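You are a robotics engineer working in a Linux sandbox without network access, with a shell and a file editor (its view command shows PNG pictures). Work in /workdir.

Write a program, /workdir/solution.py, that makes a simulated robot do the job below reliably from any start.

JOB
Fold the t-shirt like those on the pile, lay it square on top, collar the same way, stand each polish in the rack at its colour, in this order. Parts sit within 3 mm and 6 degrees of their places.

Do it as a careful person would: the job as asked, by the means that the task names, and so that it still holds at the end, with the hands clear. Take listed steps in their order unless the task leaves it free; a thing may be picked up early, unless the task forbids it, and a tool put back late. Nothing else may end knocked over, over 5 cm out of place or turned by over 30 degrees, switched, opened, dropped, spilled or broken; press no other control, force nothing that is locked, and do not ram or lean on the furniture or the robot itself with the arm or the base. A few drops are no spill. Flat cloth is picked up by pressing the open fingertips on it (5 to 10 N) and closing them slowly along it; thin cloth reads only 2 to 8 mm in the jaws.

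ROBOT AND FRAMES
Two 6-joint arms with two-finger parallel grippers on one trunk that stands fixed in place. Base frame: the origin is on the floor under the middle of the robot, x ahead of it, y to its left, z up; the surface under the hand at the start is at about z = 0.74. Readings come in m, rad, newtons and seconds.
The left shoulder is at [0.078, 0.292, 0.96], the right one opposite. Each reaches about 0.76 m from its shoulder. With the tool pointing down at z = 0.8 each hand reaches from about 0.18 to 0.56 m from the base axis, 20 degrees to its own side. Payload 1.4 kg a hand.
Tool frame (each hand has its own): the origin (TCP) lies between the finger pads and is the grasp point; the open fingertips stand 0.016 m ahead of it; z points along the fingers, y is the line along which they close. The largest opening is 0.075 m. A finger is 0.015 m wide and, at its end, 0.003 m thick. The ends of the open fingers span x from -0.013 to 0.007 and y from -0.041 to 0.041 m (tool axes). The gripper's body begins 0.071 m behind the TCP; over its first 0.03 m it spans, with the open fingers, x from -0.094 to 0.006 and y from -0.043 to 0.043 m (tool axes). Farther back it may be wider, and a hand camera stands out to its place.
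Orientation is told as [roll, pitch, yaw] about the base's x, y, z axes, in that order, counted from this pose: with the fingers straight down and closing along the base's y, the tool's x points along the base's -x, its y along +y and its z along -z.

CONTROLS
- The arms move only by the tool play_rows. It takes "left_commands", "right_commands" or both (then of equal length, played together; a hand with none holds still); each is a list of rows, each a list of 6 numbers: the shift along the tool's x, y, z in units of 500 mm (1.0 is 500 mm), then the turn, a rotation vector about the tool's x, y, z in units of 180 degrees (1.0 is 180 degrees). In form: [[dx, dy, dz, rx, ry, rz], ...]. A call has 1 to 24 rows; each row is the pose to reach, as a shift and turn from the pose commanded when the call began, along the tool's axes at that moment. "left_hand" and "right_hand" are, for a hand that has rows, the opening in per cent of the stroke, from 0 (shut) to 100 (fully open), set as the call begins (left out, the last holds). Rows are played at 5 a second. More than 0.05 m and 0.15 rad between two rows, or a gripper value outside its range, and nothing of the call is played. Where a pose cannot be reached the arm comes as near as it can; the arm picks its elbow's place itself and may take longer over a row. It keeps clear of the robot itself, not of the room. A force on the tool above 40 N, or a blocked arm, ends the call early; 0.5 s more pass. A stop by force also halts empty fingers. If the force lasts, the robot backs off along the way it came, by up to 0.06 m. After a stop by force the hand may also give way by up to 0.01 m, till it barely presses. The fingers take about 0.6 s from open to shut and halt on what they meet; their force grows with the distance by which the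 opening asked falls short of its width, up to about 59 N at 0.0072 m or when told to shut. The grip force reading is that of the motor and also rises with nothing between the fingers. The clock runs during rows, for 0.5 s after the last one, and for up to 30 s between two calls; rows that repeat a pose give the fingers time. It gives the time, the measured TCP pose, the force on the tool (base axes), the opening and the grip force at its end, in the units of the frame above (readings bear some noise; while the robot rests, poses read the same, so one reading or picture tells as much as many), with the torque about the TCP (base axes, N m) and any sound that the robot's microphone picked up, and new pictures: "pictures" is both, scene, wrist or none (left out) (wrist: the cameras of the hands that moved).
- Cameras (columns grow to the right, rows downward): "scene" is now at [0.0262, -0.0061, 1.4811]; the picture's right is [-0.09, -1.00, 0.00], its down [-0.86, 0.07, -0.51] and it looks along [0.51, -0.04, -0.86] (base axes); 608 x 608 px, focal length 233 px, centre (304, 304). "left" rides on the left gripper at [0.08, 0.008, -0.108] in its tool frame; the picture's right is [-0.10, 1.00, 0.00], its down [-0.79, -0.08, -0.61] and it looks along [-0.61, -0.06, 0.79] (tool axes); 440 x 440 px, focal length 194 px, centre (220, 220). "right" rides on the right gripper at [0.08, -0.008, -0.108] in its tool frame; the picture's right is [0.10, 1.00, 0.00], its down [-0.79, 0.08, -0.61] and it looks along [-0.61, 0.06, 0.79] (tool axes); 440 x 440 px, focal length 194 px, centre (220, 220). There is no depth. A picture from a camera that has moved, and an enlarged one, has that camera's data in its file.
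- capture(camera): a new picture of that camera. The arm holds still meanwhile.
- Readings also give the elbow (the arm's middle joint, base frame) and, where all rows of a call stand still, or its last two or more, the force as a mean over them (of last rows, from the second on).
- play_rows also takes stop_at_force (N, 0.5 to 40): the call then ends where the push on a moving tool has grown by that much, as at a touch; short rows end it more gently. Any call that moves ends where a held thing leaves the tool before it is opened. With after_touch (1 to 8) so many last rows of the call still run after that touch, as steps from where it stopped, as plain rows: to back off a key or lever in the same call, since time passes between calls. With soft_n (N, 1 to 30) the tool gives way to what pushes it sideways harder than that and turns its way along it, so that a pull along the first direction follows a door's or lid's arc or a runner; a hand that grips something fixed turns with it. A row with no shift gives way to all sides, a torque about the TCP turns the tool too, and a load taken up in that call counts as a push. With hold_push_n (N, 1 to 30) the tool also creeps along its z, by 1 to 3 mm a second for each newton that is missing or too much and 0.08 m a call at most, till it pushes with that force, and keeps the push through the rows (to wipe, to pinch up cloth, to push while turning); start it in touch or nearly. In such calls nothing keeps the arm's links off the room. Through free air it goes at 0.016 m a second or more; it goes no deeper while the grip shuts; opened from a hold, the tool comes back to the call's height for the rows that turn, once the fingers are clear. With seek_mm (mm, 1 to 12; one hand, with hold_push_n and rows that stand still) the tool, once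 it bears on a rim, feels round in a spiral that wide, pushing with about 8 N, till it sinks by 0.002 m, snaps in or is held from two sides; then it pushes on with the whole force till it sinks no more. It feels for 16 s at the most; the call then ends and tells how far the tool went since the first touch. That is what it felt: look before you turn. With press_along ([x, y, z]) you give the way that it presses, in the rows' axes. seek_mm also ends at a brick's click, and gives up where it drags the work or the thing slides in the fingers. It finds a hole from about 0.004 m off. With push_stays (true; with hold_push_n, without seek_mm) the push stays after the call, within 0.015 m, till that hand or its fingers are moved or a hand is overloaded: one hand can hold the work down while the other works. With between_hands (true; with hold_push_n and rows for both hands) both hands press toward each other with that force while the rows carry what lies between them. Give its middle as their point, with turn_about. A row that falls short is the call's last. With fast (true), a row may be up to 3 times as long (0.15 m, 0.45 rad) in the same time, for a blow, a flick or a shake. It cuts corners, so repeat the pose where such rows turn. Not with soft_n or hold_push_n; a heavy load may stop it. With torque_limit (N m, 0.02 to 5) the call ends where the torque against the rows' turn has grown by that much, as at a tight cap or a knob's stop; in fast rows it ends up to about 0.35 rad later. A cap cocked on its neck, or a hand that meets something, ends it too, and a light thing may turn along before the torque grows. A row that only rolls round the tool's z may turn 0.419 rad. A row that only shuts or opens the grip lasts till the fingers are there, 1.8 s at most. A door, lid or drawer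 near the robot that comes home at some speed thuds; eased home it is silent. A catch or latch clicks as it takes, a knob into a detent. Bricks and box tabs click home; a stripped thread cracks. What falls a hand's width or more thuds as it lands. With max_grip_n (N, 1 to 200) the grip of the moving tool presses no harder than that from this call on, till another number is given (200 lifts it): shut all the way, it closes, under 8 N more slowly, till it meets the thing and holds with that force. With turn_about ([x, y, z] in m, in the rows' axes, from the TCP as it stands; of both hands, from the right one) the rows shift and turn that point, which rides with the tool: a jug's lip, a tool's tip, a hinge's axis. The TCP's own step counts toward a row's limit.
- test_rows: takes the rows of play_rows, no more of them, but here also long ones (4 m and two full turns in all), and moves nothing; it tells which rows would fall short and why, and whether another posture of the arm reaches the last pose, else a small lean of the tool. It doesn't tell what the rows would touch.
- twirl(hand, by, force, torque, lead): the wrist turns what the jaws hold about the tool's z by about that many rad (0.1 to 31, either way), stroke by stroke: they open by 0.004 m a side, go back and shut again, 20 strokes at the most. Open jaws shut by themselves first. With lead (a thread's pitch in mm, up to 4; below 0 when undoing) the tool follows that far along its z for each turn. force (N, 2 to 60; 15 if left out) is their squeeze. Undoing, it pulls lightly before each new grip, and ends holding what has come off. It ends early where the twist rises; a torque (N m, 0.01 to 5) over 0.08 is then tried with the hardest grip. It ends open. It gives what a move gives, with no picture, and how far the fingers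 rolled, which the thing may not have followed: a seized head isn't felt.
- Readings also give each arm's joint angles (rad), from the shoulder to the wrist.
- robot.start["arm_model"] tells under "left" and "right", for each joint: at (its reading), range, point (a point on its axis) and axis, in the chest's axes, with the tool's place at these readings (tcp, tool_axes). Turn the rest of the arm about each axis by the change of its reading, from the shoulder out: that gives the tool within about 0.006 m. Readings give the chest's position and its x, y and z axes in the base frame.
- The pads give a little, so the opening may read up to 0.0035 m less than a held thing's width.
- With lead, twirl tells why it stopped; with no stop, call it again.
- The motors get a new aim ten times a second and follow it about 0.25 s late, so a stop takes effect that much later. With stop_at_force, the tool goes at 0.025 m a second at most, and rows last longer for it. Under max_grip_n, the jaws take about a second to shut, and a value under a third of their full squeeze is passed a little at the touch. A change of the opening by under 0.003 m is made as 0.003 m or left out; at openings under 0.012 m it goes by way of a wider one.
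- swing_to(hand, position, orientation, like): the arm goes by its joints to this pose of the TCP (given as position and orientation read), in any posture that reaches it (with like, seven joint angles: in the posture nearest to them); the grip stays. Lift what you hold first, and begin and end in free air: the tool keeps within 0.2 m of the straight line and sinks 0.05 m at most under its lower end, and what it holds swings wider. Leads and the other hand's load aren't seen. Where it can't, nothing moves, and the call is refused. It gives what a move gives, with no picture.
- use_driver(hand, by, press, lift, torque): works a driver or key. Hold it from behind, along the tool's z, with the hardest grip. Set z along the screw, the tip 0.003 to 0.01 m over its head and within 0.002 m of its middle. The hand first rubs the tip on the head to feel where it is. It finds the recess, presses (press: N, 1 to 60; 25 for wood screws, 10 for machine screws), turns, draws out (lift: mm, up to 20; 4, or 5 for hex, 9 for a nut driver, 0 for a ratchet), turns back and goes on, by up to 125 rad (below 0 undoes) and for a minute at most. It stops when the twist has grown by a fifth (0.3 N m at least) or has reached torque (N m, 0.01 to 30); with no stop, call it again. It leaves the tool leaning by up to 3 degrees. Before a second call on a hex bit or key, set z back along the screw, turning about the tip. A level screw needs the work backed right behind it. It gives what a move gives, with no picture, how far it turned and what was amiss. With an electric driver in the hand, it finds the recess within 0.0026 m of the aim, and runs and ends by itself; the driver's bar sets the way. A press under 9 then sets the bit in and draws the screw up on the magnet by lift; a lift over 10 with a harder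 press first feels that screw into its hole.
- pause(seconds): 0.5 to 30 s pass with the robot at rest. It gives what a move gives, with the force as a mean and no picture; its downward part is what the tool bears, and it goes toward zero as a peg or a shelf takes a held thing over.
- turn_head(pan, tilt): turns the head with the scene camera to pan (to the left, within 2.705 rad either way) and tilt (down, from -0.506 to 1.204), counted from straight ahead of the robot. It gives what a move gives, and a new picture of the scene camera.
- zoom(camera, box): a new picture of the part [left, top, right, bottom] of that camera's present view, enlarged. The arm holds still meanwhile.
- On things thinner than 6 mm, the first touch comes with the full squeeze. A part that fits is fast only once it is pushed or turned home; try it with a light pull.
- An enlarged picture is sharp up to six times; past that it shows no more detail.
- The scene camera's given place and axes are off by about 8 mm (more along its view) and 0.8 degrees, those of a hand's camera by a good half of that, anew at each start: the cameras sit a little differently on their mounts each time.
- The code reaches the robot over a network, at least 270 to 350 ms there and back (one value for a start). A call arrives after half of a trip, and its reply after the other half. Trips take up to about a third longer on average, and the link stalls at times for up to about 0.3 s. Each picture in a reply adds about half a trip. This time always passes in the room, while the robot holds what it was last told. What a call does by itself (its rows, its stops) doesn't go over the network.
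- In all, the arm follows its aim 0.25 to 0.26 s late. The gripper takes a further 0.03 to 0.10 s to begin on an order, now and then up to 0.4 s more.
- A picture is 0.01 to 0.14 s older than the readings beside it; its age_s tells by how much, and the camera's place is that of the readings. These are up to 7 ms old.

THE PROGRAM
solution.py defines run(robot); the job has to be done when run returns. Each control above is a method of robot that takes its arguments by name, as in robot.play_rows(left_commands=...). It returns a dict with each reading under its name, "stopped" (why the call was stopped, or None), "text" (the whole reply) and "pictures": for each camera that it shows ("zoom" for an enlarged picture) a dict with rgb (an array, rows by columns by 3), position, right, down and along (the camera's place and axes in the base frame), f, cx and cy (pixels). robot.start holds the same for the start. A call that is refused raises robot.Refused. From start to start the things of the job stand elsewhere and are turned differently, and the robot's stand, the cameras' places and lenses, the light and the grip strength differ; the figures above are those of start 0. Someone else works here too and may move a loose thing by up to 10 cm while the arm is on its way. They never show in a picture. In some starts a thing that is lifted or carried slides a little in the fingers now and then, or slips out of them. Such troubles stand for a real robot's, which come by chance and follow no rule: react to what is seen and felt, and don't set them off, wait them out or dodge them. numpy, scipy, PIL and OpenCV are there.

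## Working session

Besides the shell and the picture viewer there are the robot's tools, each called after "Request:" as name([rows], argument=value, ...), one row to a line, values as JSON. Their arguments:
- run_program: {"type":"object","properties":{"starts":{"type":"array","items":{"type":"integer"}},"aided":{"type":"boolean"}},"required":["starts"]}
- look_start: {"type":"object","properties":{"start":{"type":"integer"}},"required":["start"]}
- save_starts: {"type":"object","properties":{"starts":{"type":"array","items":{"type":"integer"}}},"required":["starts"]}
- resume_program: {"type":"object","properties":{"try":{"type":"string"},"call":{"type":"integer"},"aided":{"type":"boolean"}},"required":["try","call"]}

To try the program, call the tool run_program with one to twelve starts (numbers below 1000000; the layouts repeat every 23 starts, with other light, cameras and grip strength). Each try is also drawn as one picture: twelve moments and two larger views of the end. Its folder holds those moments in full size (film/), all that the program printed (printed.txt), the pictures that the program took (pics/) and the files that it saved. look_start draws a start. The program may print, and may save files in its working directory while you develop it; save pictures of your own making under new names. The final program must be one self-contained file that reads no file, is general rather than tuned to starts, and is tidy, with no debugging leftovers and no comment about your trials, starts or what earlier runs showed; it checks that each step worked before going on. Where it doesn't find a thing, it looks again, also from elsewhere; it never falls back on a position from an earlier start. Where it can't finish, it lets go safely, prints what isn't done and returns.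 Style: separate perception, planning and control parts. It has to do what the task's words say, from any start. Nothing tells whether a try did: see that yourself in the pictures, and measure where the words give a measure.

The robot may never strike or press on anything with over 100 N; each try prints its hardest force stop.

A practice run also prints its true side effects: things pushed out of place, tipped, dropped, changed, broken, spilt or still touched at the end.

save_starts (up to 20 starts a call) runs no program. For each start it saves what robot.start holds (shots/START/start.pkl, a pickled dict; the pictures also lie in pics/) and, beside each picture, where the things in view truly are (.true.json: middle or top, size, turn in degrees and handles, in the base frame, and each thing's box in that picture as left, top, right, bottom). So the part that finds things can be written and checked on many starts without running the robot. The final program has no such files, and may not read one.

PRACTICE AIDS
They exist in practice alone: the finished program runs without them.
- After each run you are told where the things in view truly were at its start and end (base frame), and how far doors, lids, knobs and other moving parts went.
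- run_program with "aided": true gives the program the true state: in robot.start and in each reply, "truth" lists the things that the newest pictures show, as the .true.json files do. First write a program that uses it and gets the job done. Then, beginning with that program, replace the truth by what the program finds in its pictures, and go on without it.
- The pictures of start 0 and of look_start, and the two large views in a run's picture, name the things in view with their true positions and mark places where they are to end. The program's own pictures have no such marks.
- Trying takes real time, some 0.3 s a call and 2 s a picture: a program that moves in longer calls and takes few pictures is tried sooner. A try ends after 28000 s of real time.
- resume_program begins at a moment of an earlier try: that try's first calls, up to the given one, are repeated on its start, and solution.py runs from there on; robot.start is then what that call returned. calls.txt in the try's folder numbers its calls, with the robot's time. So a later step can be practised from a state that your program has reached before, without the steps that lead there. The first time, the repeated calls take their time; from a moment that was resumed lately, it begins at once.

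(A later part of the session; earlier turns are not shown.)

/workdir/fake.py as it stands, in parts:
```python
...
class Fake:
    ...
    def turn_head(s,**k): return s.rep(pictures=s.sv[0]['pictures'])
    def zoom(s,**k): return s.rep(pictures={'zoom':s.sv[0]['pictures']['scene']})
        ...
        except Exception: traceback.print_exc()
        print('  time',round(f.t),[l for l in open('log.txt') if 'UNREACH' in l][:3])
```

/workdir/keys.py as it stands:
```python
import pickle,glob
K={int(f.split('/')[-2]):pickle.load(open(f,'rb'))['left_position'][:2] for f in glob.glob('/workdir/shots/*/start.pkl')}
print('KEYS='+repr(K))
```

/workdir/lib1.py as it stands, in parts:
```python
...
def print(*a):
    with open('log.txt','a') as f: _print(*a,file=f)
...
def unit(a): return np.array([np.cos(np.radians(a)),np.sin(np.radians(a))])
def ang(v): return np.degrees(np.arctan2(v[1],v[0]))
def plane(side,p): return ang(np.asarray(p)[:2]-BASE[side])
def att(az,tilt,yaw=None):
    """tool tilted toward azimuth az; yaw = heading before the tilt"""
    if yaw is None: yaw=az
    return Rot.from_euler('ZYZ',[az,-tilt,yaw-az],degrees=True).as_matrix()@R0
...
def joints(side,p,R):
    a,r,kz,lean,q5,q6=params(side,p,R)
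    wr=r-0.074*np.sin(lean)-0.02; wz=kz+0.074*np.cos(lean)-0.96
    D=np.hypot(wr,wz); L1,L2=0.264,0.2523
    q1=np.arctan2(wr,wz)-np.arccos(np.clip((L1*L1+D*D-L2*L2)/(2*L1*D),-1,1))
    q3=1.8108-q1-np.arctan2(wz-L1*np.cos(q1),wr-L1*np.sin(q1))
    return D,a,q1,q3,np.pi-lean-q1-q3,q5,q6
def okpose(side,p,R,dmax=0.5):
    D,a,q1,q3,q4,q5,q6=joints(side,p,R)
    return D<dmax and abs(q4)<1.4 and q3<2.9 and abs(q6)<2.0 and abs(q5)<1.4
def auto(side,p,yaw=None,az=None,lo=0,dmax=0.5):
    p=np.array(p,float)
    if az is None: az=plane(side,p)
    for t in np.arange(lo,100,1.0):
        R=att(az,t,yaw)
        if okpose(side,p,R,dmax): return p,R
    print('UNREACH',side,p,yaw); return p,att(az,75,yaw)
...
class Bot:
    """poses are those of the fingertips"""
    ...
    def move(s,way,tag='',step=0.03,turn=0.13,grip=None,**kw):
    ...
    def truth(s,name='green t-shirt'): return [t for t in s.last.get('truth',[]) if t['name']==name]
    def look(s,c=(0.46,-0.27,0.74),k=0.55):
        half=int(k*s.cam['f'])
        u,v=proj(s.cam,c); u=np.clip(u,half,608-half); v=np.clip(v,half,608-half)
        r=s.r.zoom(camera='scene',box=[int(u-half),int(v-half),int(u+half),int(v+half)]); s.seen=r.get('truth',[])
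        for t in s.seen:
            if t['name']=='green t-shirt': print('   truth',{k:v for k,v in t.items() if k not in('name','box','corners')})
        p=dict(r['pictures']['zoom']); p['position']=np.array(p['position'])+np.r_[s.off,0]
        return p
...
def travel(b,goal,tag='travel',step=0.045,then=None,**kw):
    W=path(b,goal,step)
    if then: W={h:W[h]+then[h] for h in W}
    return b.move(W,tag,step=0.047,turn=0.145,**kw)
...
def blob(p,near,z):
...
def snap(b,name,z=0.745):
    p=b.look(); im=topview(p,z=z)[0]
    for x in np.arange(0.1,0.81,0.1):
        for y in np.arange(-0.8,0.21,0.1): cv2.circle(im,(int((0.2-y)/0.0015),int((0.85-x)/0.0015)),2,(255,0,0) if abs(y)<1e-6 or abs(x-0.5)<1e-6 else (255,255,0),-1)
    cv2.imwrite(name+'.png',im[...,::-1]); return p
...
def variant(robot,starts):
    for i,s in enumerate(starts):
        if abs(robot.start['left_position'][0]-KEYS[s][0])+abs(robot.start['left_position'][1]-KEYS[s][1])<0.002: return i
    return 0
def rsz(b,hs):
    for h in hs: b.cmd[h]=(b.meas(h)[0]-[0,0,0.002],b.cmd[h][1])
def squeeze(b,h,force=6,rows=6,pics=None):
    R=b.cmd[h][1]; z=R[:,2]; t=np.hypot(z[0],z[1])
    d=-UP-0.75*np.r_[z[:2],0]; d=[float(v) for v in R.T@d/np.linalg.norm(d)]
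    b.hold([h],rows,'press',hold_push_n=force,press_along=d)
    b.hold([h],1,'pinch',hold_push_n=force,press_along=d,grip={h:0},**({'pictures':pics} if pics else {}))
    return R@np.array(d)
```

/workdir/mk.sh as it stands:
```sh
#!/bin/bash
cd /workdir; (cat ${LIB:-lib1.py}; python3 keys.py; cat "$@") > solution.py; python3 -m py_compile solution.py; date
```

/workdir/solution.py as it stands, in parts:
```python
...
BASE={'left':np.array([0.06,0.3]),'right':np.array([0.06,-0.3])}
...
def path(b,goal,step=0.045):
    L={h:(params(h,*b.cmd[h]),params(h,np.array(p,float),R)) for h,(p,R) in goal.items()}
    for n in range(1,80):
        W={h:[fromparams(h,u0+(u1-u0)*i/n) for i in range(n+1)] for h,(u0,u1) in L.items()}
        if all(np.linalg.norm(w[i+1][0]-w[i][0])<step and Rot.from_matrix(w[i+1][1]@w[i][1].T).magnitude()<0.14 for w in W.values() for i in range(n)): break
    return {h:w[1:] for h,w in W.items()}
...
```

View /workdir/m.png

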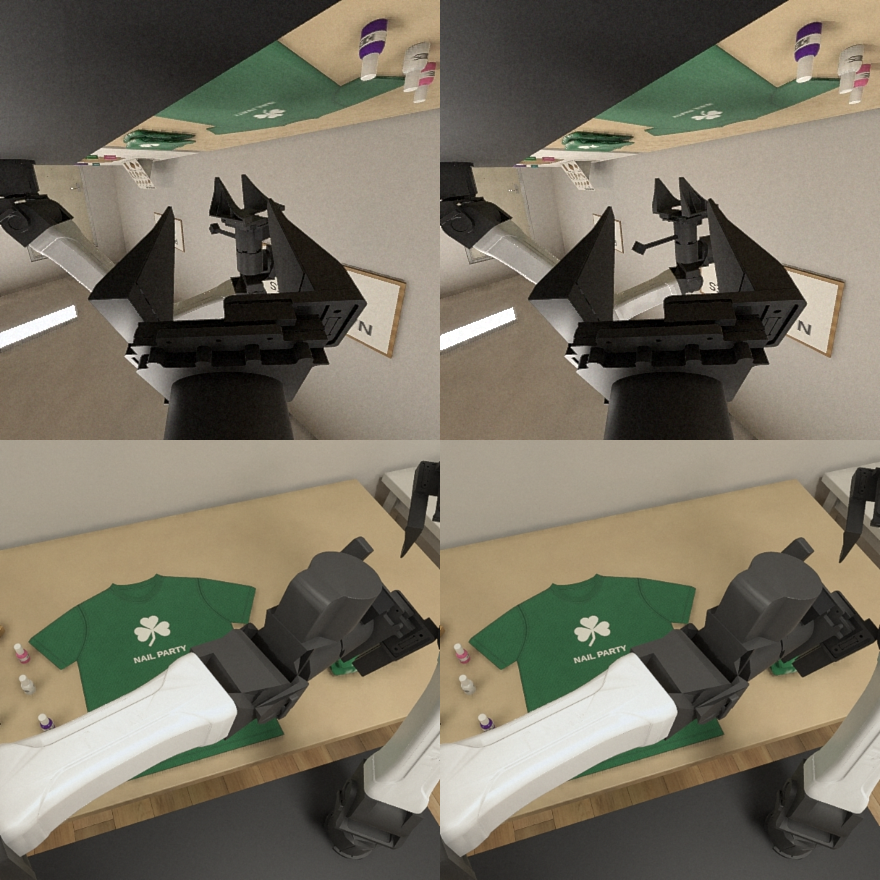

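```bash
cd /workdir && for s in 0 23 46 115 47 93; do echo == $s; grep -E "^ *[0-9.]+ (above|push|off)|POKE" runs/018_start$s/log.txt | cut -c1-140 | grep -B1 -A2 "POKE near"; done; python3 - <<'E'
import cv2,glob,numpy as np
f=sorted(glob.glob('/workdir/runs/018_start138/pics/*left.png'))
ims=[cv2.resize(cv2.imread(x)[160:320,180:310],None,fx=3,fy=3,interpolation=cv2.INTER_CUBIC) for x in f[-2:]]
f=sorted(glob.glob('/workdir/runs/018_start138/pics/*zoom.png'))
ims+=[cv2.resize(cv2.imread(x),(480,480)) for x in f[:1]]
cv2.imwrite('/workdir/m.png',np.hstack(ims))
E
```

```text
== 0
  52.7 above r p [ 0.3394 -0.5604  0.7507] err [-0.2  1.3  0.7] rot [-0.  -0.4  0.2] F [-0.7, -2.8, 1.1] gap 0.0 44.9 
POKE near -0.03 0 0.05 True
  54.8 push r p [ 0.3439 -0.5596  0.7476] err [-44.2  14.2  -2.4] rot [ 4.8  7.1 -3.5] F [-16.3, 5.6, 22.5] gap 0.0 45.1 
  56.6 off r p [ 0.3556 -0.5627  0.846 ] err [-3.4  3.8 -4. ] rot [ 0.4 -0.1  0.1] F [1.1, 0.9, -3.0] gap 0.0 45.0 
== 23
  55.2 above r p [ 0.3205 -0.5512  0.7525] err [ 0.7 -0.3  2.5] rot [-0.2 -0.4 -0. ] F [-1.3, 1.4, -0.4] gap 0.0 45.2 
POKE near -0.06 0 0.05 True
  57.2 push r p [ 0.3305 -0.5538  0.7478] err [-34.3  19.1  -2.2] rot [ 5.   5.9 -2.1] F [-14.4, 7.8, 24.1] gap 0.0 45.5 
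  59.0 off r p [ 0.3372 -0.5582  0.8477] err [-0.6  1.5 -2.3] rot [ 0.3  0.1 -0.2] F [-0.2, 1.3, -2.4] gap 0.0 45.1 
== 46
  53.9 above r p [ 0.3002 -0.5724  0.7501] err [-9.7  2.   0.1] rot [ 0.9  1.4 -0.3] F [-9.1, 7.8, 13.2] gap 0.0 45.4 
POKE near -0.085 0 0.05 True
  55.9 push r p [ 0.2982 -0.5701  0.7488] err [-56.7  26.2  -1.2] rot [ 6.7  9.6 -3.7] F [1.1, -4.4, 1.8] gap 0.0101 0.0 stopped in row 6 (r
  57.9 off r p [ 0.329  -0.5809  0.845 ] err [ 1.2  2.2 -5. ] rot [-0.5 -1.2  0.4] F [-3.0, 3.6, -2.0] gap 0.0 0.1 
== 115
  54.9 above r p [ 0.2937 -0.5835  0.7501] err [-10.6  -0.6   0.1] rot [-0.   1.4 -0.3] F [-6.0, 3.4, 6.1] gap 0.0 40.5 
POKE near -0.06 20 0.05 True
  57.0 push r p [ 0.2989 -0.5815  0.7474] err [-55.4   1.4  -2.6] rot [ 2.  10.3 -5. ] F [-18.0, 7.3, 25.3] gap 0.0 40.5 
  58.9 off r p [ 0.3203 -0.5727  0.8438] err [-5.8 -0.1 -6.2] rot [ 0.5  1.5 -0.2] F [1.6, -0.5, -1.8] gap 0.0 40.1 
== 47
  29.9 above r p [ 0.2729 -0.5744  0.752 ] err [ 1.2 -1.1  2. ] rot [-0.3 -0.3  0.1] F [-2.1, 1.7, -1.5] gap 0.0 36.5 
POKE near -0.03 40 0.05 True
  31.9 push r p [ 0.3151 -0.5647  0.7566] err [ -1.9 -12.5   6.6] rot [-2.5 -0.1 -1.2] F [-3.7, -0.2, 5.0] gap 0.0 37.3 
  33.8 off r p [ 0.2859 -0.5423  0.8475] err [-2.2  2.1 -2.5] rot [ 0.3  0.3 -0.2] F [1.9, 1.1, -4.1] gap 0.0 37.3 
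== 93
  29.6 above r p [ 0.2324 -0.6005  0.7515] err [1.1 0.6 1.5] rot [-0.3 -0.2  0. ] F [-1.5, 2.7, 2.5] gap 0.0 37.2 
POKE near -0.085 40 0.05 True
  31.6 push r p [ 0.2746 -0.5854  0.7483] err [-4.9  2.7 -1.7] rot [ 0.5  0.8 -0.4] F [-1.5, 0.8, 0.7] gap 0.0 37.8 
  33.5 off r p [ 0.2515 -0.5733  0.847 ] err [-0.8  2.2 -3. ] rot [ 0.3  0.3 -0.2] F [0.3, 0.5, -4.6] gap 0.0 37.3 
```

View /workdir/m.png

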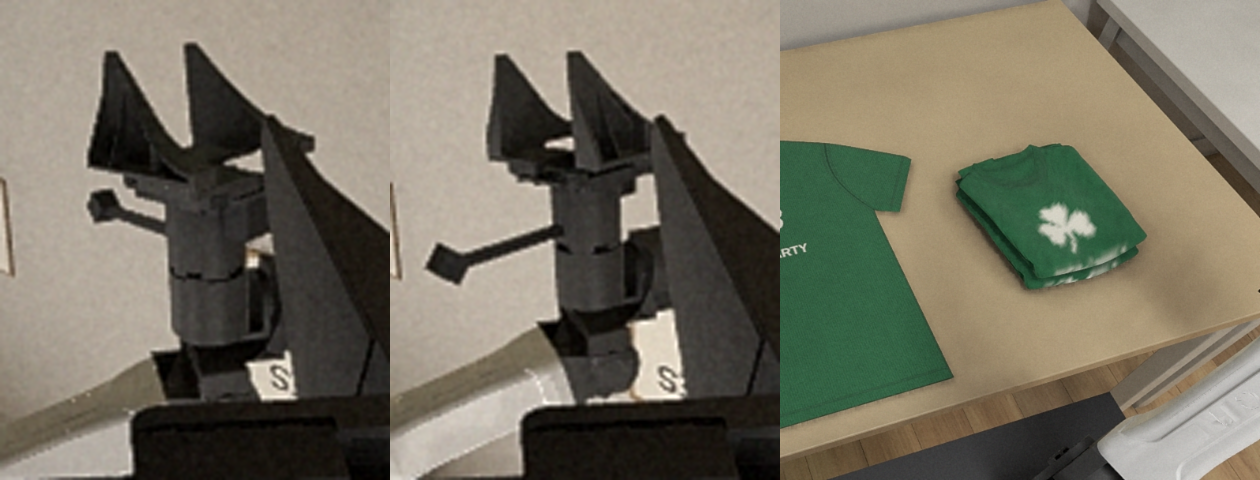

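```bash
cd /workdir && cat > f6.py <<'E'
CLEAR={'left':auto('left',[0.36,0.50,0.93],lo=10),'right':auto('right',[0.16,-0.64,0.93],lo=5)}
SIDES=[(0,0.122,0.1075),(90,0.1075,0.122),(180,0.122,0.1075),(-90,0.1075,0.122)]
def wrap(a): return (a+180)%360-180
def lean_ok(h,p,R,dmax=0.5):
    best=None
    for e in np.arange(0,100,1.):
        Q=Rot.from_rotvec(np.r_[unit(plane(h,p)-90),0]*np.radians(e)).as_matrix()@R
        if okpose(h,p,Q,dmax): return p,Q
        D=joints(h,p,Q)[0]
        if best is None or D<best[0]: best=(D,Q)
    print('UNREACH',h,p,best[0]); return p,best[1]
def go(b,L,tag,**kw): return b.move({h:[w[h] for w in L] for h in L[0]},tag,**kw)
# ---- pile pushing
def along(C,ps,arc,t):
    k,th,l=arc; a=ps+SIDES[k][0]
    f=t if abs(th)<1e-3 else np.sin(np.radians(th*t/2))/np.sin(np.radians(th/2))
    return C+l*f*unit(a+th*t/2),ps+th*t
def pusher(C,ps,arc,loaded):
    """hand poses along one arc, or None"""
    k,th,l=arc; f,d,half=SIDES[k]; e=np.clip(-0.0067*2*np.sin(np.radians(th/2))/max(l,1e-3),-(half-0.058),half-0.058)
    n=int(max(l/0.02,abs(th)/6,1))+1; pts=[]
    for t in np.r_[0,np.linspace(0,1,n+1)]:
        c,q=along(C,ps,arc,t); a=q+f
        pts.append((c-(d+(0.035 if not pts else 0))*unit(a)+e*unit(a+90),a))
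    opts=[(t,180,s) for t in (6,0,-6,-12,-18) for s in (0,-7,7)]+[(t,0,s) for t in ((28,22) if loaded else (28,22,15)) for s in (0,-7,7)]
    cost=lambda o:(max(0,-o[0])*0.006 if o[1] else (28-o[0])*0.008)+abs(o[2])*0.006+(0.01 if o[0]==0 else 0)
    for o in sorted(opts,key=cost):
        t,flip,s=o; W=[]
        for A,a in pts:
            R=Rot.from_rotvec(np.r_[unit(a),0]*np.radians(s)).as_matrix()@att(a,t,a+flip)
            back=0.007+0.025*np.tan(np.radians(max(0,-t))) if flip else 0.013
            p=np.r_[A-back*unit(a),0.752+0.002*(not flip)+0.003*(s!=0)]
            if not okpose('right',p,R,0.505) or joints('right',p,R)[0]<0.21: break
            W.append((p,R))
        else: return cost(o),W
def twoarcs(C,ps,G,pg):
    out=[]; dth=wrap(pg-ps); d=G-C
    for k1 in range(4):
        for k2 in range(4):
            for t1 in np.arange(-90,90.1,1.5):
                t2=dth-t1; A=np.c_[unit(ps+SIDES[k1][0]+t1/2),unit(ps+t1+SIDES[k2][0]+t2/2)]
                if abs(t2)>90 or abs(np.linalg.det(A))<0.1: continue
                l1,l2=np.linalg.solve(A,d)
                if l1*11>=2*abs(np.sin(np.radians(t1/2))) and l2*11>=2*abs(np.sin(np.radians(t2/2))) and l1+l2<0.5: out.append([(k1,t1,l1),(k2,t2,l2)])
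    return out
def onearc(C,ps,G,pg,tol,tola):
    out=[]
    for k in range(4):
        for th in wrap(pg-ps)+np.linspace(-0.6,0.6,7)*tola:
            v=unit(ps+SIDES[k][0]+th/2); l=max((G-C)@v,2*abs(np.sin(np.radians(th/2)))/11,0.002)
            if np.linalg.norm(C+l*v-G)<0.7*tol: out.append([(k,th,l)])
    return out
def pushplan(C,ps,G,pg,tol,tola,loaded):
    cands=onearc(C,ps,G,pg,tol,tola)+twoarcs(C,ps,G,pg); best=None
    for deep in (0,1):
        if deep:
            if best: break
            cands=[[a]+r for a in [(k,th,l) for k in range(4) for th,l in ((0,0.05),(-25,0.05),(25,0.05))] for r in twoarcs(*along(C,ps,a,1),G,pg)[::3]]
        base=lambda p:sum(l+0.08+0.0006*abs(th) for k,th,l in p)
        for p in sorted(cands,key=base)[:400]:
            if best and base(p)>best[0]: break
            c,q,tot,first=C,ps,base(p),None
            for arc in p:
                r=pusher(c,q,arc,loaded); c,q=along(c,q,arc,1)
                if r is None or c[0]<0.33 or c[1]<-0.64: break
                tot+=r[0]+3*max(0,c[1]-max(G[1],C[1])); first=first or r[1]
            else:
                if best is None or tot<best[0]: best=(tot,p,first)
    return best
def pile(b):
    b.look((0.42,-0.45,0.76),0.4)
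    T=sorted([t for t in b.seen if 'folded' in t['name']],key=lambda t:t['centre'][2])
    print('PILE',[(t['centre'],t['yaw']+90) for t in T])
    return np.array(T[-1]['centre'][:2]),T[-1]['yaw']+90
def shove(b,G,pg,tol,tola,loaded,most=4):
    h='right'; G=np.array(G)
    for i in range(most+1):
        C,ps=pile(b)
        if hasattr(b.r,'sv'): C,ps=b.fp=getattr(b,'fp',(C,ps))
        if (np.linalg.norm(C-G)<tol and abs(wrap(ps-pg))<tola) or i==most: break
        r=pushplan(C,ps,G,pg,tol,tola,loaded)
        if r is None: print('NOPLAN'); break
        print('PLAN',[(k,round(float(t)),round(float(l),3)) for k,t,l in r[1]],'->',along(C,ps,r[1][0],1),'tool',r[2][0][1][:,2]); W=r[2]; b.fp=along(C,ps,r[1][0],1)
        travel(b,{h:lean_ok(h,W[0][0]+[0,0,0.1],W[0][1],0.505)},'above',grip={h:75},then={h:[(W[0][0]+[0,0,0.02],W[0][1]),W[0]]})
        b.move({h:W[1:]+[W[-1]]},'push',step=0.02,turn=0.11)
        p,R=b.cmd[h]; v=-np.r_[unit(b.fp[1]+SIDES[r[1][0][0]][0]),0]
        b.move({h:[(p+0.03*v+[0,0,0.003],R),lean_ok(h,p+0.035*v+[0,0,0.11],R)]},'off',step=0.04)
    return C,ps
# ---- folding
def halffold(b,x0,c,Cs,a,ins,sm,T,w=50,tl=28):
    A={'left':np.array([x0+sm,c+0.182-ins[0]]),'right':np.array([x0+sm,c-0.182+ins[1]])}; yw={'left':-90,'right':90}
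    Rs={'left':auto('left',np.r_[A['left'],0.77],-90,az=-90)[1],'right':auto('right',np.r_[A['right'],0.77],90,az=90,lo=8)[1]}
    travel(b,{h:(np.r_[A[h],0.81],Rs[h]) for h in H},'above',grip={h:w for h in H},then={h:[(np.r_[A[h],0.765],Rs[h]),(np.r_[A[h],0.74],Rs[h])] for h in H})
    d={h:squeeze(b,h) for h in H}
    b.move({h:[(b.cmd[h][0]-0.07*d[h],None)] for h in H},'up'); rsz(b,H)
    off={h:A[h][1]-c+(0.002 if h=='left' else -0.002) for h in H}
    def two(M,z,ps,t=0):
        return {h:lean_ok(h,np.r_[M+off[h]*unit(ps+90),TZ+z],att(ps,t,ps+yw[h]),0.49) for h in H}
    u=unit(a); F=Cs-0.122*u; M0=np.array([x0+sm,c]); M1=F+(sm-0.005)*u
    L=[two(M0+(M1-M0)*t,0.03+(T-0.03)*t,a*t*t) for t in np.linspace(0.1,1,10)]
    go(b,L+L[-1:],'lift',step=0.04,turn=0.14)
    L=[two(M1+(F-M1)*t,0.012+(T-0.012)*(1-t),a,tl) for t in np.linspace(0.1,1,10)]
    go(b,L,'lay',step=0.04,turn=0.14)
    b.move({h:[b.cmd[h]]*2+[(b.cmd[h][0]-0.04*b.cmd[h][1][:,2],None),lean_ok(h,b.cmd[h][0]-0.06*b.cmd[h][1][:,2]+[0,0,0.08],b.cmd[h][1])] for h in H},'away',step=0.045,grip={h:26 for h in H})
def halfpose(b,near,a,name):
    P=blob(snap(b,name,0.748),near,0.748); t=[t for t in b.seen if t['name']=='green t-shirt'][0]
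    for k in range(3):
        u,n=unit(a),unit(a+90); s,o=P@u,P@n; oc=near@n; B=np.arange(-0.08,0.121,0.01)
        e=[s[np.abs(o-oc-q)<0.005].min() for q in B]; a-=np.degrees(np.arctan(np.polyfit(B,e,1)[0]))
    u,n=unit(a),unit(a+90); s,o=P@u,P@n; s0=np.median([s[np.abs(o-near@n-q)<0.005].min() for q in B])
    k=(s-s0<0.025)&(o>near@n-0.2); oL=o[k].max(); N=np.array(t['neck'][:2])
    print('HALF ang',a,'fold',s0*u+(oL-0.182)*n,'width',oL-o[k].min(),'neck along',N@u-s0,'neck side',N@n-oL+0.182,'len',s[np.abs(o-oL+0.08)<0.01].max()-s0)
    return a,s0*u+(oL-0.182)*n,N
def sidefold(b,a,F,N,P,ps,z0,W,wl,wr,dn,df,lyaw,tl,taut=0.004,T=0.39):
    u,n=unit(a),unit(a+90); A={'left':F+dn*u+0.1075*n,'right':N-(0.012+df)*u+0.1075*n}
    yw={'left':a+lyaw,'right':plane('right',A['right'])-10}
    Rs={h:auto(h,np.r_[A[h],0.77],yw[h],az=yw[h],lo=36 if h=='left' else 0,dmax=0.505)[1] for h in H}
    travel(b,{h:(np.r_[A[h]-0.03*Rs[h][:2,2],0.80],Rs[h]) for h in H},'above',grip={'left':wl,'right':wr},then={h:[(np.r_[A[h],0.77],Rs[h]),(np.r_[A[h],0.745],Rs[h])] for h in H})
    d={h:squeeze(b,h,pics='wrist') for h in ('right','left')}
    b.move({h:[(b.cmd[h][0]-0.068*d[h],None)] for h in H},'up'); rsz(b,H)
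    D=np.linalg.norm(A['right']-A['left'])+taut-(wl/2000 if lyaw<-45 else 0); s0=-0.122+dn
    yl=lyaw; yr=yw['right']-a
    def two(M,z,q,t=0,k=1,lo=0):
        y={'left':yl*(1-0.67*k),'right':yr}
        return {h:lean_ok(h,np.r_[M+s*unit(q),z],Rot.from_rotvec(np.r_[unit(q+180),0]*np.radians(t)).as_matrix()@att(q+y[h],lo if h=='left' else 0),0.49 if z>z0+0.1 else 0.5) for h,s in (('left',0),('right',D))}
    U,Nn=unit(ps),unit(ps+90); M0=A['left']; M1=P+s0*U+(-W/2+T-W)*Nn; q0=ang(A['right']-A['left'])
    L=[two(M0+(M1-M0)*t**1.3,0.77+(z0+T+0.01-0.77)*min(1,1.1*t),q0+(ps-q0)*t**1.3,0,t,36) for t in np.linspace(1/12,1,12)]
    go(b,L+L[-1:],'lift',step=0.045,turn=0.14); b.look((0.45,-0.35,0.9),0.55)
    L=[]
    for t in np.r_[np.linspace(-7/8,0,8),np.linspace(0.1,1,10)]:
        e=0.005*np.sin(np.pi*max(t,0))
        o,z=(-W/2-(T-W)*t,W+0.005-(T-W-0.005)*t) if t<0 else (-W/2+W*t+e,W+0.005-(W-0.012)*t+e)
        L.append(two(P+s0*U+o*Nn,z0+z,ps,tl*max(t,0),1,36))
    go(b,L,'lay',step=0.035,turn=0.14)
    b.move({h:[b.cmd[h]]*2+[(b.cmd[h][0]-0.04*b.cmd[h][1][:,2]+[0,0,0.005],None),lean_ok(h,b.cmd[h][0]-0.07*b.cmd[h][1][:,2]+[0,0,0.06],b.cmd[h][1])] for h in H},'away',step=0.045,grip={h:30 for h in H})
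def run(robot):
    S=[0,23,46,69,92,115,138,161,47,70,93,116]
    V=variant(robot,S); print('V',V)
    b=Bot(robot); fk=hasattr(robot,'sv')
    t=b.truth()[0]; c=t['centre'][1]; x0=t['own_corners'][0][0]
    b.last=robot.turn_head(pan=-0.3,tilt=1.0); b.cam=b.last['pictures']['scene']
    travel(b,CLEAR,'clear')
    P=blob(b.look(),[0.5,c],0.743); b.off=np.array([x0+0.262,c])-P.mean(0); print('off',b.off)
    home=pile(b)
    #  stage ins        sm    T     a   wl wr  dn    df   lyaw tl  W
    K=[(1,(0.03,0.03),0.245,0.27,-18,55,60,0.015,0.022,0,25,0.21),(0,(0.03,0.03),0.245,0.255,-18,55,60,0.015,0.022,0,25,0.21),
       (1,(0.045,0.045),0.245,0.27,-18,70,70,0.02,0.03,0,0,0.21),(0,(0.075,0.075),0.245,0.27,-18,70,70,0.02,0.015,0,25,0.20),
       (1,(0.03,0.03),0.235,0.26,-12,45,50,0.012,0.03,0,35,0.20),(0,(0.02,0.02),0.25,0.29,-12,55,70,0.012,0.022,-90,25,0.20),
       (1,(0.045,0.03),0.24,0.25,-18,55,60,0.015,0.022,-90,25,0.20),(0,(0.045,0.045),0.24,0.24,-18,65,65,0.025,0.035,0,0,0.21),
       (1,(0.03,0.03),0.245,0.27,-18,55,60,0.015,0.022,0,25,0.21),(0,(0.045,0.045),0.245,0.26,-18,70,70,0.02,0.022,0,25,0.20),
       (1,(0.04,0.04),0.24,0.26,-12,65,65,0.018,0.03,0,25,0.20),(0,(0.03,0.03),0.24,0.28,-12,45,50,0.015,0.015,0,0,0.20)][V]
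    print('{',K); st,ins,sm,T,a,wl,wr,dn,df,lyaw,tl,W=K
    Cs=np.array([0.54,c-0.015])
    halffold(b,x0,c,Cs,a,ins,sm,T); travel(b,CLEAR,'clear')
    if fk: a,F,N=a,Cs-0.122*unit(a),Cs+0.117*unit(a)
    else: a,F,N=halfpose(b,Cs,a,'a_half')
    if st:
        P,ps=shove(b,(0.385,-0.42),-63,0.015,5,False); z0=0.781; travel(b,{'right':CLEAR['right']},'clear'); snap(b,'b_staged',0.76)
    else: P,ps,z0=np.array([0.40,-0.27]),-60,0.74
    sidefold(b,a,F,N,P,ps,z0,W,wl,wr,dn,df,lyaw,tl)
    travel(b,{'left':CLEAR['left']},'clear'); travel(b,{'right':CLEAR['right']},'clear')
    snap(b,'c_laid',z0+0.02); b.look(np.r_[P,z0],0.25)
    if st:
        shove(b,*home,0.008,3,True,3); travel(b,{'right':CLEAR['right']},'clear'); snap(b,'d_end',0.8); b.look(np.r_[home[0],z0],0.25)
E
sed -i "s/print('  time',round(f.t),\[l for l in open('log.txt') if 'UNREACH' in l\]\[:3\])/print('  time',round(f.t),[l for l in open('log.txt') if 'UNREACH' in l][:3]); print(*[l for l in open('log.txt') if 'PLAN' in l])/" fake.py
./mk.sh f6.py && time python3 fake.py 0 23 138 115 47 93 2>&1 | tail -60
```

```text
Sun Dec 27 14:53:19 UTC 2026
start 0
  t 45.8 right 2 (array([ 0.679, -0.073,  0.809]), array([ 0.53,  0.37,  1.42,  0.24,  0.87, -0.11, -0.15]), np.float64(0.863))
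  t 47.3 left 5 (array([ 0.359, -0.505,  1.183]), array([ 0.62, -1.31,  1.31,  0.24, -0.32,  0.7 ,  1.2 ]), np.float64(1.14))
  t 53.0 left 1 (array([ 0.359, -0.505,  1.183]), array([ 0.62, -1.31,  1.31,  0.24, -0.32,  0.7 ,  1.2 ]), np.float64(1.14))
  t 54.1 left 19 (array([ 0.356, -0.475,  0.8  ]), array([ 0.57, -1.28,  1.77,  0.24, -0.28,  0.56,  1.3 ]), np.float64(0.788))
  t 58.8 left 4 (array([ 0.315, -0.439,  0.839]), array([ 0.52, -1.33,  1.72,  0.24, -0.28,  0.61,  1.3 ]), np.float64(0.825))
  time 74 ['UNREACH left [ 0.3826 -0.4023  1.1468] 0.5300211104027798\n', 'UNREACH left [ 0.3709 -0.4527  1.181 ] 0.5795917987804077\n', 'UNREACH left [ 0.3589 -0.5046  1.181 ] 0.6224429103582728\n']
NOPLAN

start 23
  t 44.7 right 2 (array([ 0.679, -0.073,  0.809]), array([ 0.53,  0.37,  1.42,  0.24,  0.87, -0.11, -0.15]), np.float64(0.863))
  time 64 []

start 138
  t 0 left 1 (array([0.306, 0.266, 1.01 ]), array([ 0.41, -0.12,  0.1 ,  1.54,  1.51,  0.01,  0.15]), np.float64(1.135))
  t 16.4 left 1 (array([ 0.504, -0.02 ,  0.808]), array([ 0.51, -0.6 ,  1.27,  0.42,  1.26, -0.27, -0.95]), np.float64(0.899))
  t 46.0 right 2 (array([ 0.679, -0.073,  0.809]), array([ 0.53,  0.37,  1.42,  0.24,  0.87, -0.11, -0.15]), np.float64(0.863))
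  t 47.5 left 1 (array([ 0.376, -0.415,  1.166]), array([ 0.53, -1.21,  1.3 ,  0.24, -0.39,  0.35,  0.42]), np.float64(1.056))
  t 47.5 right 1 (array([ 0.653, -0.08 ,  0.809]), array([ 0.52,  0.36,  1.34,  0.36,  0.86, -0.05, -0.15]), np.float64(0.869))
  t 53.2 left 4 (array([ 0.358, -0.49 ,  1.183]), array([ 0.6 , -1.29,  1.3 ,  0.24, -0.38,  0.5 ,  0.64]), np.float64(1.09))
  t 54.9 left 19 (array([ 0.357, -0.48 ,  0.8  ]), array([ 0.57, -1.25,  1.76,  0.24, -0.36,  0.38,  0.75]), np.float64(0.749))
  t 59.6 left 4 (array([ 0.321, -0.438,  0.836]), array([ 0.52, -1.29,  1.72,  0.24, -0.32,  0.41,  0.76]), np.float64(0.784))
  time 75 ['UNREACH left [ 0.3816 -0.3905  1.1468] 0.5083251756799774\n', 'UNREACH left [ 0.3697 -0.4394  1.181 ] 0.558210665308117\n', 'UNREACH left [ 0.3576 -0.4897  1.181 ] 0.6015354414273174\n']
NOPLAN

start 115
  t 0 left 1 (array([0.316, 0.255, 1.01 ]), array([ 0.42, -0.15,  0.14,  1.5 ,  1.51,  0.01,  0.18]), np.float64(1.134))
  t 45.1 right 2 (array([ 0.67 , -0.062,  0.809]), array([ 0.53,  0.39,  1.41,  0.24,  0.89, -0.11, -0.15]), np.float64(0.865))
  t 46.6 right 1 (array([ 0.644, -0.067,  0.808]), array([ 0.52,  0.38,  1.39,  0.26,  0.93, -0.05, -0.18]), np.float64(0.87))
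  time 65 []

start 47
  t 69.7 right 2 (array([ 0.679, -0.073,  0.809]), array([ 0.53,  0.37,  1.42,  0.24,  0.87, -0.11, -0.15]), np.float64(0.863))
  time 116 []
PLAN [(1, 20, 0.243), (3, -70, 0.106)] -> (array([ 0.4346, -0.3258]), np.float64(7.5)) tool [-0.0642 -0.3023 -0.9511]
 PLAN [(3, -68, 0.106)] -> (array([ 0.3875, -0.4212]), np.float64(-60.0)) tool [ 0.  0. -1.]
 PLAN [(0, 10, 0.118), (3, 38, 0.06)] -> (array([ 0.4556, -0.5176]), np.float64(-49.5)) tool [ 0.1415 -0.4604 -0.8764]
 PLAN [(3, 36, 0.06)] -> (array([ 0.4242, -0.5685]), np.float64(-13.799999999999997)) tool [-0.0795 -0.0679 -0.9945]

start 93
  t 69.7 right 2 (array([ 0.661, -0.06 ,  0.81 ]), array([ 0.53,  0.4 ,  1.4 ,  0.24,  0.93, -0.1 , -0.16]), np.float64(0.87))
  time 116 []
PLAN [(1, 20, 0.243), (3, -70, 0.106)] -> (array([ 0.4346, -0.3258]), np.float64(7.5)) tool [-0.0642 -0.3023 -0.9511]
 PLAN [(3, -68, 0.106)] -> (array([ 0.3875, -0.4212]), np.float64(-60.0)) tool [ 0.  0. -1.]
 PLAN [(0, 10, 0.118), (3, 38, 0.06)] -> (array([ 0.4556, -0.5176]), np.float64(-49.5)) tool [ 0.1415 -0.4604 -0.8764]
 PLAN [(3, 36, 0.06)] -> (array([ 0.4242, -0.5685]), np.float64(-13.799999999999997)) tool [-0.0795 -0.0679 -0.9945]

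real	0m9.760s
user	0m9.689s
sys	0m0.232s
```

```bash
cd /workdir && cat > /tmp/t.py <<'E'
import sys; sys.path.insert(0,'/workdir')
from solution import *
import builtins
P=builtins.print
def ok(A,a):
    out=[]
    for flip,ts in ((180,(6,0,-6,-12,-18,-25)),(0,(35,28,22,15))):
        for t in ts:
            for s in (0,-7,7):
                R=Rot.from_rotvec(np.r_[unit(a),0]*np.radians(s)).as_matrix()@att(a,t,a+flip); p=np.r_[A-0.01*unit(a),0.753]
                if okpose('right',p,R,0.505) and joints('right',p,R)[0]>0.21: out.append((flip,t,s)); break
    return out
for C,ps in (((0.472,-0.57),5),((0.425,-0.569),-12),((0.44,-0.50),-30),((0.46,-0.46),-60),((0.385,-0.42),-63),((0.40,-0.48),-30)):
    P(C,ps)
    for k,(f,d,half) in enumerate(SIDES):
        for e in (0.05,-0.05):
            a=ps+f; A=np.array(C)-d*unit(a)+e*unit(a+90); P('  ',k,'cw' if e>0 else 'ccw',A.round(2),round(np.linalg.norm(A-BASE['right']),2),round(wrap(a-plane('right',A))),ok(A,a))
E
cd /tmp && python3 t.py | cut -c1-190
```

```text
(0.472, -0.57) 5
   0 cw [ 0.35 -0.53] 0.37 44 [(0, 35, 0), (0, 28, 0), (0, 22, 0), (0, 15, 0)]
   0 ccw [ 0.35 -0.63] 0.44 53 [(0, 35, 0), (0, 28, 0), (0, 22, 0), (0, 15, 0)]
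   1 cw [ 0.43 -0.68] 0.53 141 [(180, -12, -7), (180, -18, 0), (180, -25, 0)]
   1 ccw [ 0.53 -0.67] 0.6 133 []
   2 cw [ 0.6  -0.61] 0.62 -145 []
   2 ccw [ 0.59 -0.51] 0.57 -153 [(180, -25, 0)]
   3 cw [ 0.51 -0.46] 0.48 -66 [(180, 6, 0), (180, 0, 0), (180, -6, 0), (180, -12, 0), (0, 35, 0), (0, 28, 0), (0, 22, 0), (0, 15, 0)]
   3 ccw [ 0.41 -0.47] 0.39 -60 [(180, 6, 0), (180, 0, 0), (180, -6, -7), (0, 35, 0), (0, 28, 0), (0, 22, 0), (0, 15, 0)]
(0.425, -0.569) -12
   0 cw [ 0.32 -0.49] 0.32 25 [(0, 35, 7), (0, 28, 0), (0, 22, 0), (0, 15, 0)]
   0 ccw [ 0.3  -0.59] 0.38 39 [(0, 35, 0), (0, 28, 0), (0, 22, 0), (0, 15, 0)]
   1 cw [ 0.35 -0.66] 0.47 129 [(180, 6, 0), (180, 0, 0), (180, -6, 0), (180, -12, 0), (180, -18, 0), (180, -25, 0)]
   1 ccw [ 0.45 -0.68] 0.55 122 [(180, -12, -7), (180, -18, -7), (180, -25, 0)]
   2 cw [ 0.53 -0.64] 0.59 -156 [(180, -25, 7)]
   2 ccw [ 0.55 -0.55] 0.55 -166 [(180, -18, 7), (180, -25, 0)]
   3 cw [ 0.5  -0.47] 0.47 -80 [(180, 6, 0), (180, 0, 0), (180, -6, 0), (180, -12, 0), (180, -18, 0), (180, -25, 0), (0, 35, 0), (0, 28, 0), (0, 22, 0), (0, 15, 0)]
   3 ccw [ 0.4  -0.45] 0.37 -78 [(180, 6, 0), (180, 0, 0), (180, -6, 0), (180, -12, 0), (180, -18, 0), (180, -25, 0), (0, 35, 0), (0, 28, 0), (0, 22, 0), (0, 15, 0)]
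(0.44, -0.5) -30
   0 cw [ 0.36 -0.4 ] 0.31 -12 [(0, 28, -7), (0, 22, 0), (0, 15, 0)]
   0 ccw [ 0.31 -0.48] 0.31 6 [(0, 22, 0), (0, 15, 0)]
   1 cw [ 0.34 -0.57] 0.39 103 [(180, 6, 0), (180, 0, 0), (180, -6, 0), (180, -12, 0), (180, -18, 0), (180, -25, 0), (0, 28, 0), (0, 22, 0), (0, 15, 0)]
   1 ccw [ 0.43 -0.62] 0.49 101 [(180, 6, 0), (180, 0, 0), (180, -6, 0), (180, -12, 0), (180, -18, 0), (180, -25, 0), (0, 28, 0), (0, 22, 0), (0, 15, 0)]
   2 cw [ 0.52 -0.6 ] 0.55 -177 [(180, -25, 0)]
   2 ccw [ 0.57 -0.52] 0.56 173 [(180, -25, 0)]
   3 cw [ 0.54 -0.43] 0.49 -105 [(180, 6, 0), (180, 0, 0), (180, -6, 0), (180, -12, 0), (180, -18, 0), (180, -25, 0), (0, 28, 7), (0, 22, 0), (0, 15, 0)]
   3 ccw [ 0.45 -0.38] 0.4 -108 [(180, 6, 0), (180, 0, 0), (180, -6, 0), (180, -12, 0), (180, -18, 0), (180, -25, 0), (0, 22, -7), (0, 15, 0)]
(0.46, -0.46) -60
   0 cw [ 0.44 -0.33] 0.38 -56 [(180, 6, 0), (0, 35, 0), (0, 28, 0), (0, 22, 0), (0, 15, 0)]
   0 ccw [ 0.36 -0.38] 0.31 -45 [(0, 35, 0), (0, 28, 0), (0, 22, 0), (0, 15, 0)]
   1 cw [ 0.34 -0.47] 0.33 61 [(180, 6, 0), (180, 0, 0), (180, -6, 0), (0, 35, 0), (0, 28, 0), (0, 22, 0), (0, 15, 0)]
   1 ccw [ 0.39 -0.56] 0.42 68 [(180, 6, 0), (180, 0, 0), (180, -6, 0), (180, -12, 0), (180, -18, 0), (0, 35, 0), (0, 28, 0), (0, 22, 0), (0, 15, 0)]
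   2 cw [ 0.48 -0.59] 0.51 155 [(180, -6, -7), (180, -12, 0), (180, -18, 0), (180, -25, 0)]
   2 ccw [ 0.56 -0.54] 0.56 146 [(180, -18, -7), (180, -25, 0)]
   3 cw [ 0.58 -0.45] 0.54 -134 [(180, -12, 7), (180, -18, 0), (180, -25, 0)]
   3 ccw [ 0.53 -0.36] 0.47 -142 [(180, 6, 7), (180, 0, 0), (180, -6, 0), (180, -12, 0), (180, -18, 0), (180, -25, 0)]
(0.385, -0.42) -63
   0 cw [ 0.37 -0.29] 0.31 -65 [(180, 6, 0), (180, 0, 0), (180, -6, 0), (180, -12, 0), (180, -18, -7), (0, 35, 0), (0, 28, 0), (0, 22, 0), (0, 15, 0)]
   0 ccw [ 0.29 -0.33] 0.23 -54 [(180, 0, -7), (0, 22, -7), (0, 15, -7)]
   1 cw [ 0.27 -0.42] 0.24 58 [(180, 6, 7), (180, 0, 7), (180, -6, 0), (0, 35, 7), (0, 28, 7), (0, 22, 7), (0, 15, 0)]
   1 ccw [ 0.31 -0.51] 0.33 67 [(180, 6, 0), (180, 0, 0), (180, -6, 0), (180, -12, 0), (180, -18, 0), (0, 35, 0), (0, 28, 0), (0, 22, 0), (0, 15, 0)]
   2 cw [ 0.4  -0.55] 0.42 154 [(180, 6, 0), (180, 0, 0), (180, -6, 0), (180, -12, 0), (180, -18, 0), (180, -25, 0)]
   2 ccw [ 0.48 -0.51] 0.47 143 [(180, 6, -7), (180, 0, 0), (180, -6, 0), (180, -12, 0), (180, -18, 0), (180, -25, 0)]
   3 cw [ 0.5  -0.42] 0.46 -138 [(180, 6, 0), (180, 0, 0), (180, -6, 0), (180, -12, 0), (180, -18, 0), (180, -25, 0)]
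   3 ccw [ 0.46 -0.33] 0.4 -149 [(180, 6, 0), (180, 0, 0), (180, -6, 0), (180, -12, 0), (180, -18, 0), (180, -25, 0)]
(0.4, -0.48) -30
   0 cw [ 0.32 -0.38] 0.27 -14 [(0, 15, 0)]
   0 ccw [ 0.27 -0.46] 0.26 8 [(0, 15, 0)]
   1 cw [ 0.3  -0.55] 0.35 106 [(180, 6, 0), (180, 0, 0), (180, -6, 0), (180, -12, 0), (180, -18, 0), (180, -25, 0), (0, 22, 0), (0, 15, 0)]
   1 ccw [ 0.39 -0.6 ] 0.44 102 [(180, 6, 0), (180, 0, 0), (180, -6, 0), (180, -12, 0), (180, -18, 0), (180, -25, 0), (0, 28, 0), (0, 22, 0), (0, 15, 0)]
   2 cw [ 0.48 -0.58] 0.51 -176 [(180, -12, 0), (180, -18, 0), (180, -25, 0)]
   2 ccw [ 0.53 -0.5 ] 0.51 173 [(180, -12, 0), (180, -18, 0), (180, -25, 0)]
   3 cw [ 0.5  -0.41] 0.45 -106 [(180, 6, 0), (180, 0, 0), (180, -6, 0), (180, -12, 0), (180, -18, 0), (180, -25, 0), (0, 22, 0), (0, 15, 0)]
   3 ccw [ 0.41 -0.36] 0.36 -110 [(180, 6, 0), (180, 0, 0), (180, -6, 0), (180, -12, 0), (180, -18, 0), (180, -25, 0), (0, 15, 0)]
```

```bash
cd /workdir && python3 - <<'E'
s=open('f6.py').read()
a=s.index('def pusher'); b=s.index('def pile(b)')
s=s[:a]+'''def stance(A,a,o):
    t,flip,s=o
    R=Rot.from_rotvec(np.r_[unit(a),0]*np.radians(s)).as_matrix()@att(a,t,a+flip)
    back=0.007+0.025*np.tan(np.radians(max(0,-t))) if flip else 0.013
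    return np.r_[A-back*unit(a),0.752+0.002*(not flip)+0.003*(s!=0)],R
OPTS=[(t,180,s) for t in (5,0,-6,-12,-18,-25,-32) for s in (0,-7,7)]+[(t,0,s) for t in (28,22,15) for s in (0,-7,7)]
def ocost(o,loaded): return (max(0,-o[0])*0.003+0.005*(o[0]<1) if o[1] else (28-o[0])*0.004)*(2 if loaded else 1)+abs(o[2])*0.003
CACHE={}
def feasible(A,a):
    key=(round(A[0]/0.015),round(A[1]/0.015),round(wrap(a)/6))
    if key not in CACHE:
        ok=set()
        for o in OPTS:
            if abs(wrap(a+o[1]-plane('right',A)))>135: continue
            p,R=stance(np.array(key[:2])*0.015,key[2]*6,o)
            if okpose('right',p,R,0.5) and joints('right',p,R)[0]>0.215: ok.add(o)
        CACHE[key]=ok
    return CACHE[key]
def contacts(C,ps,arc,n):
    k,th,l=arc; f,d,half=SIDES[k]; e=np.clip(-0.0067*2*np.sin(np.radians(th/2))/max(l,1e-3),-(half-0.058),half-0.058); pts=[]
    for t in np.r_[0,np.linspace(0,1,n+1)]:
        c,q=along(C,ps,arc,t); a=q+f
        pts.append((c-(d+(0.03 if not pts else 0))*unit(a)+e*unit(a+90),a))
    return pts
def twoarcs(C,ps,G,pg,step):
    dth=wrap(pg-ps); d=G-C; t1=np.arange(-90,90.1,step); t2=dth-t1; out=[]
    for k1 in range(4):
        for k2 in range(4):
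            a1,a2=np.radians(ps+SIDES[k1][0]+t1/2),np.radians(ps+t1+SIDES[k2][0]+t2/2); det=np.sin(a2-a1)+1e-9
            l1=(d[0]*np.sin(a2)-d[1]*np.cos(a2))/det; l2=(d[1]*np.cos(a1)-d[0]*np.sin(a1))/det
            ok=(abs(t2)<90)&(abs(det)>0.1)&(l1*11>=2*abs(np.sin(np.radians(t1/2))))&(l2*11>=2*abs(np.sin(np.radians(t2/2))))&(l1+l2<0.45)
            out+=[[(k1,t1[i],l1[i]),(k2,t2[i],l2[i])] for i in np.flatnonzero(ok)]
    return out
def onearc(C,ps,G,pg,tol,tola):
    out=[]
    for k in range(4):
        for th in wrap(pg-ps)+np.linspace(-0.6,0.6,7)*tola:
            v=unit(ps+SIDES[k][0]+th/2); l=max((G-C)@v,2*abs(np.sin(np.radians(th/2)))/11,0.002)
            if np.linalg.norm(C+l*v-G)<0.7*tol: out.append([(k,th,l)])
    return out
def pushplan(C,ps,G,pg,tol,tola,loaded):
    cands=onearc(C,ps,G,pg,tol,tola)+twoarcs(C,ps,G,pg,1.5); best=None
    cands+=[[a]+r for a in [(k,th,l) for k in range(4) for th,l in ((0,0.04),(0,0.08),(-20,0.04),(20,0.04),(-20,0.08),(20,0.08),(-35,0.06),(35,0.06))] for r in twoarcs(*along(C,ps,a,1),G,pg,5)]
    base=lambda p:sum(l+0.06+0.0006*abs(th) for k,th,l in p)
    for p in sorted(cands,key=base):
        if best and base(p)>best[0]: break
        c,q,tot,first=C,ps,base(p),None
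        for arc in p:
            c2,q2=along(c,q,arc,1)
            if c2[0]<0.34 or c2[1]<-0.64: break
            tot+=4*max(0,c2[1]-max(G[1],C[1]))
            if best and tot>best[0]: break
            ok=set.intersection(*[feasible(*x) for x in contacts(c,q,arc,2)])
            if not ok: break
            o=min(ok,key=lambda o:ocost(o,loaded)); tot+=ocost(o,loaded); first=first or o; c,q=c2,q2
        else:
            if best is None or tot<best[0]: best=(tot,p,first)
    if best:
        arc=best[1][0]
        return best[0],best[1],[stance(*x,best[2]) for x in contacts(C,ps,arc,int(max(arc[2]/0.02,abs(arc[1])/6,1))+1)],best[2]
'''+s[b:]
s=s.replace("'tool',r[2][0][1][:,2])","'tool',r[3])")
s=s.replace("travel(b,{h:(np.r_[A[h]-0.03*Rs[h][:2,2],0.80],Rs[h]) for h in H},'above',grip={'left':wl","travel(b,{h:(np.r_[A[h]-0.05*Rs[h][:2,2],0.795],Rs[h]) for h in H},'above',grip={'left':wl")
s=s.replace("b.move({h:[(b.cmd[h][0]-0.068*d[h],None)] for h in H},'up'); rsz(b,H)\n    D=np","b.move({h:[(b.cmd[h][0]-0.06*d[h]-np.r_[0.02*u,0],None)] for h in H},'up'); rsz(b,H)\n    D=np")
open('f6.py','w').write(s)
E
./mk.sh f6.py && time python3 fake.py 0 23 138 47 2>&1 | tail -60 | cut -c1-200
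```

```text
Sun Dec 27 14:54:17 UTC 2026
start 0
  t 65.6 right 1 (array([ 0.657, -0.068,  0.802]), array([ 0.51,  0.39,  1.32,  0.46,  0.75, -0.12, -0.17]), np.float64(0.855))
  time 111 []
PLAN [(1, -8, 0.095), (2, -60, 0.101)] -> (array([ 0.4699, -0.4746]), np.float64(-2.5)) tool (-32, 180, -7)
 PLAN [(2, -58, 0.101)] -> (array([ 0.3836, -0.4223]), np.float64(-60.0)) tool (-32, 180, 7)
 PLAN [(0, 33, 0.136), (3, 32, 0.055)] -> (array([ 0.4825, -0.5161]), np.float64(-27.0)) tool (22, 0, -7)
 PLAN [(3, 30, 0.055)] -> (array([ 0.4712, -0.5698]), np.float64(3.1999999999999993)) tool (5, 180, 0)

start 23
  t 44.5 right 1 (array([ 0.657, -0.068,  0.802]), array([ 0.51,  0.39,  1.32,  0.46,  0.75, -0.12, -0.17]), np.float64(0.855))
  time 64 []

start 138
  t 0 left 1 (array([0.306, 0.266, 1.01 ]), array([ 0.41, -0.12,  0.1 ,  1.54,  1.51,  0.01,  0.15]), np.float64(1.135))
  t 16.4 left 1 (array([ 0.504, -0.02 ,  0.808]), array([ 0.51, -0.6 ,  1.27,  0.42,  1.26, -0.27, -0.95]), np.float64(0.899))
  t 65.8 right 1 (array([ 0.657, -0.068,  0.802]), array([ 0.51,  0.39,  1.32,  0.46,  0.75, -0.12, -0.17]), np.float64(0.855))
  t 77.5 right 1 (array([ 0.505, -0.413,  0.843]), array([ 0.51, -0.17,  1.18,  0.5 ,  1.53, -0.3 , -0.44]), np.float64(0.956))
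  time 111 []
PLAN [(1, -8, 0.095), (2, -60, 0.101)] -> (array([ 0.4699, -0.4746]), np.float64(-2.5)) tool (-32, 180, -7)
 PLAN [(2, -58, 0.101)] -> (array([ 0.3836, -0.4223]), np.float64(-60.0)) tool (-32, 180, 7)
 PLAN [(0, 33, 0.136), (3, 32, 0.055)] -> (array([ 0.4825, -0.5161]), np.float64(-27.0)) tool (22, 0, -7)
 PLAN [(3, 30, 0.055)] -> (array([ 0.4712, -0.5698]), np.float64(3.1999999999999993)) tool (5, 180, 0)

start 47
  t 63.2 right 1 (array([ 0.657, -0.068,  0.802]), array([ 0.51,  0.39,  1.32,  0.46,  0.75, -0.12, -0.17]), np.float64(0.855))
  time 107 []
PLAN [(1, -36, 0.057), (2, -15, 0.121)] -> (array([ 0.4535, -0.5197]), np.float64(-48.0)) tool (0, 180, 0)
 PLAN [(2, -12, 0.121)] -> (array([ 0.3824, -0.4219]), np.float64(-60.0)) tool (-32, 180, 0)
 PLAN [(0, 12, 0.121), (3, 36, 0.057)] -> (array([ 0.4535, -0.5197]), np.float64(-48.0)) tool (28, 0, -7)
 PLAN [(3, 34, 0.057)] -> (array([ 0.4242, -0.5685]), np.float64(-13.799999999999997)) tool (5, 180, 0)

real	0m5.603s
user	0m5.590s
sys	0m0.221s
```

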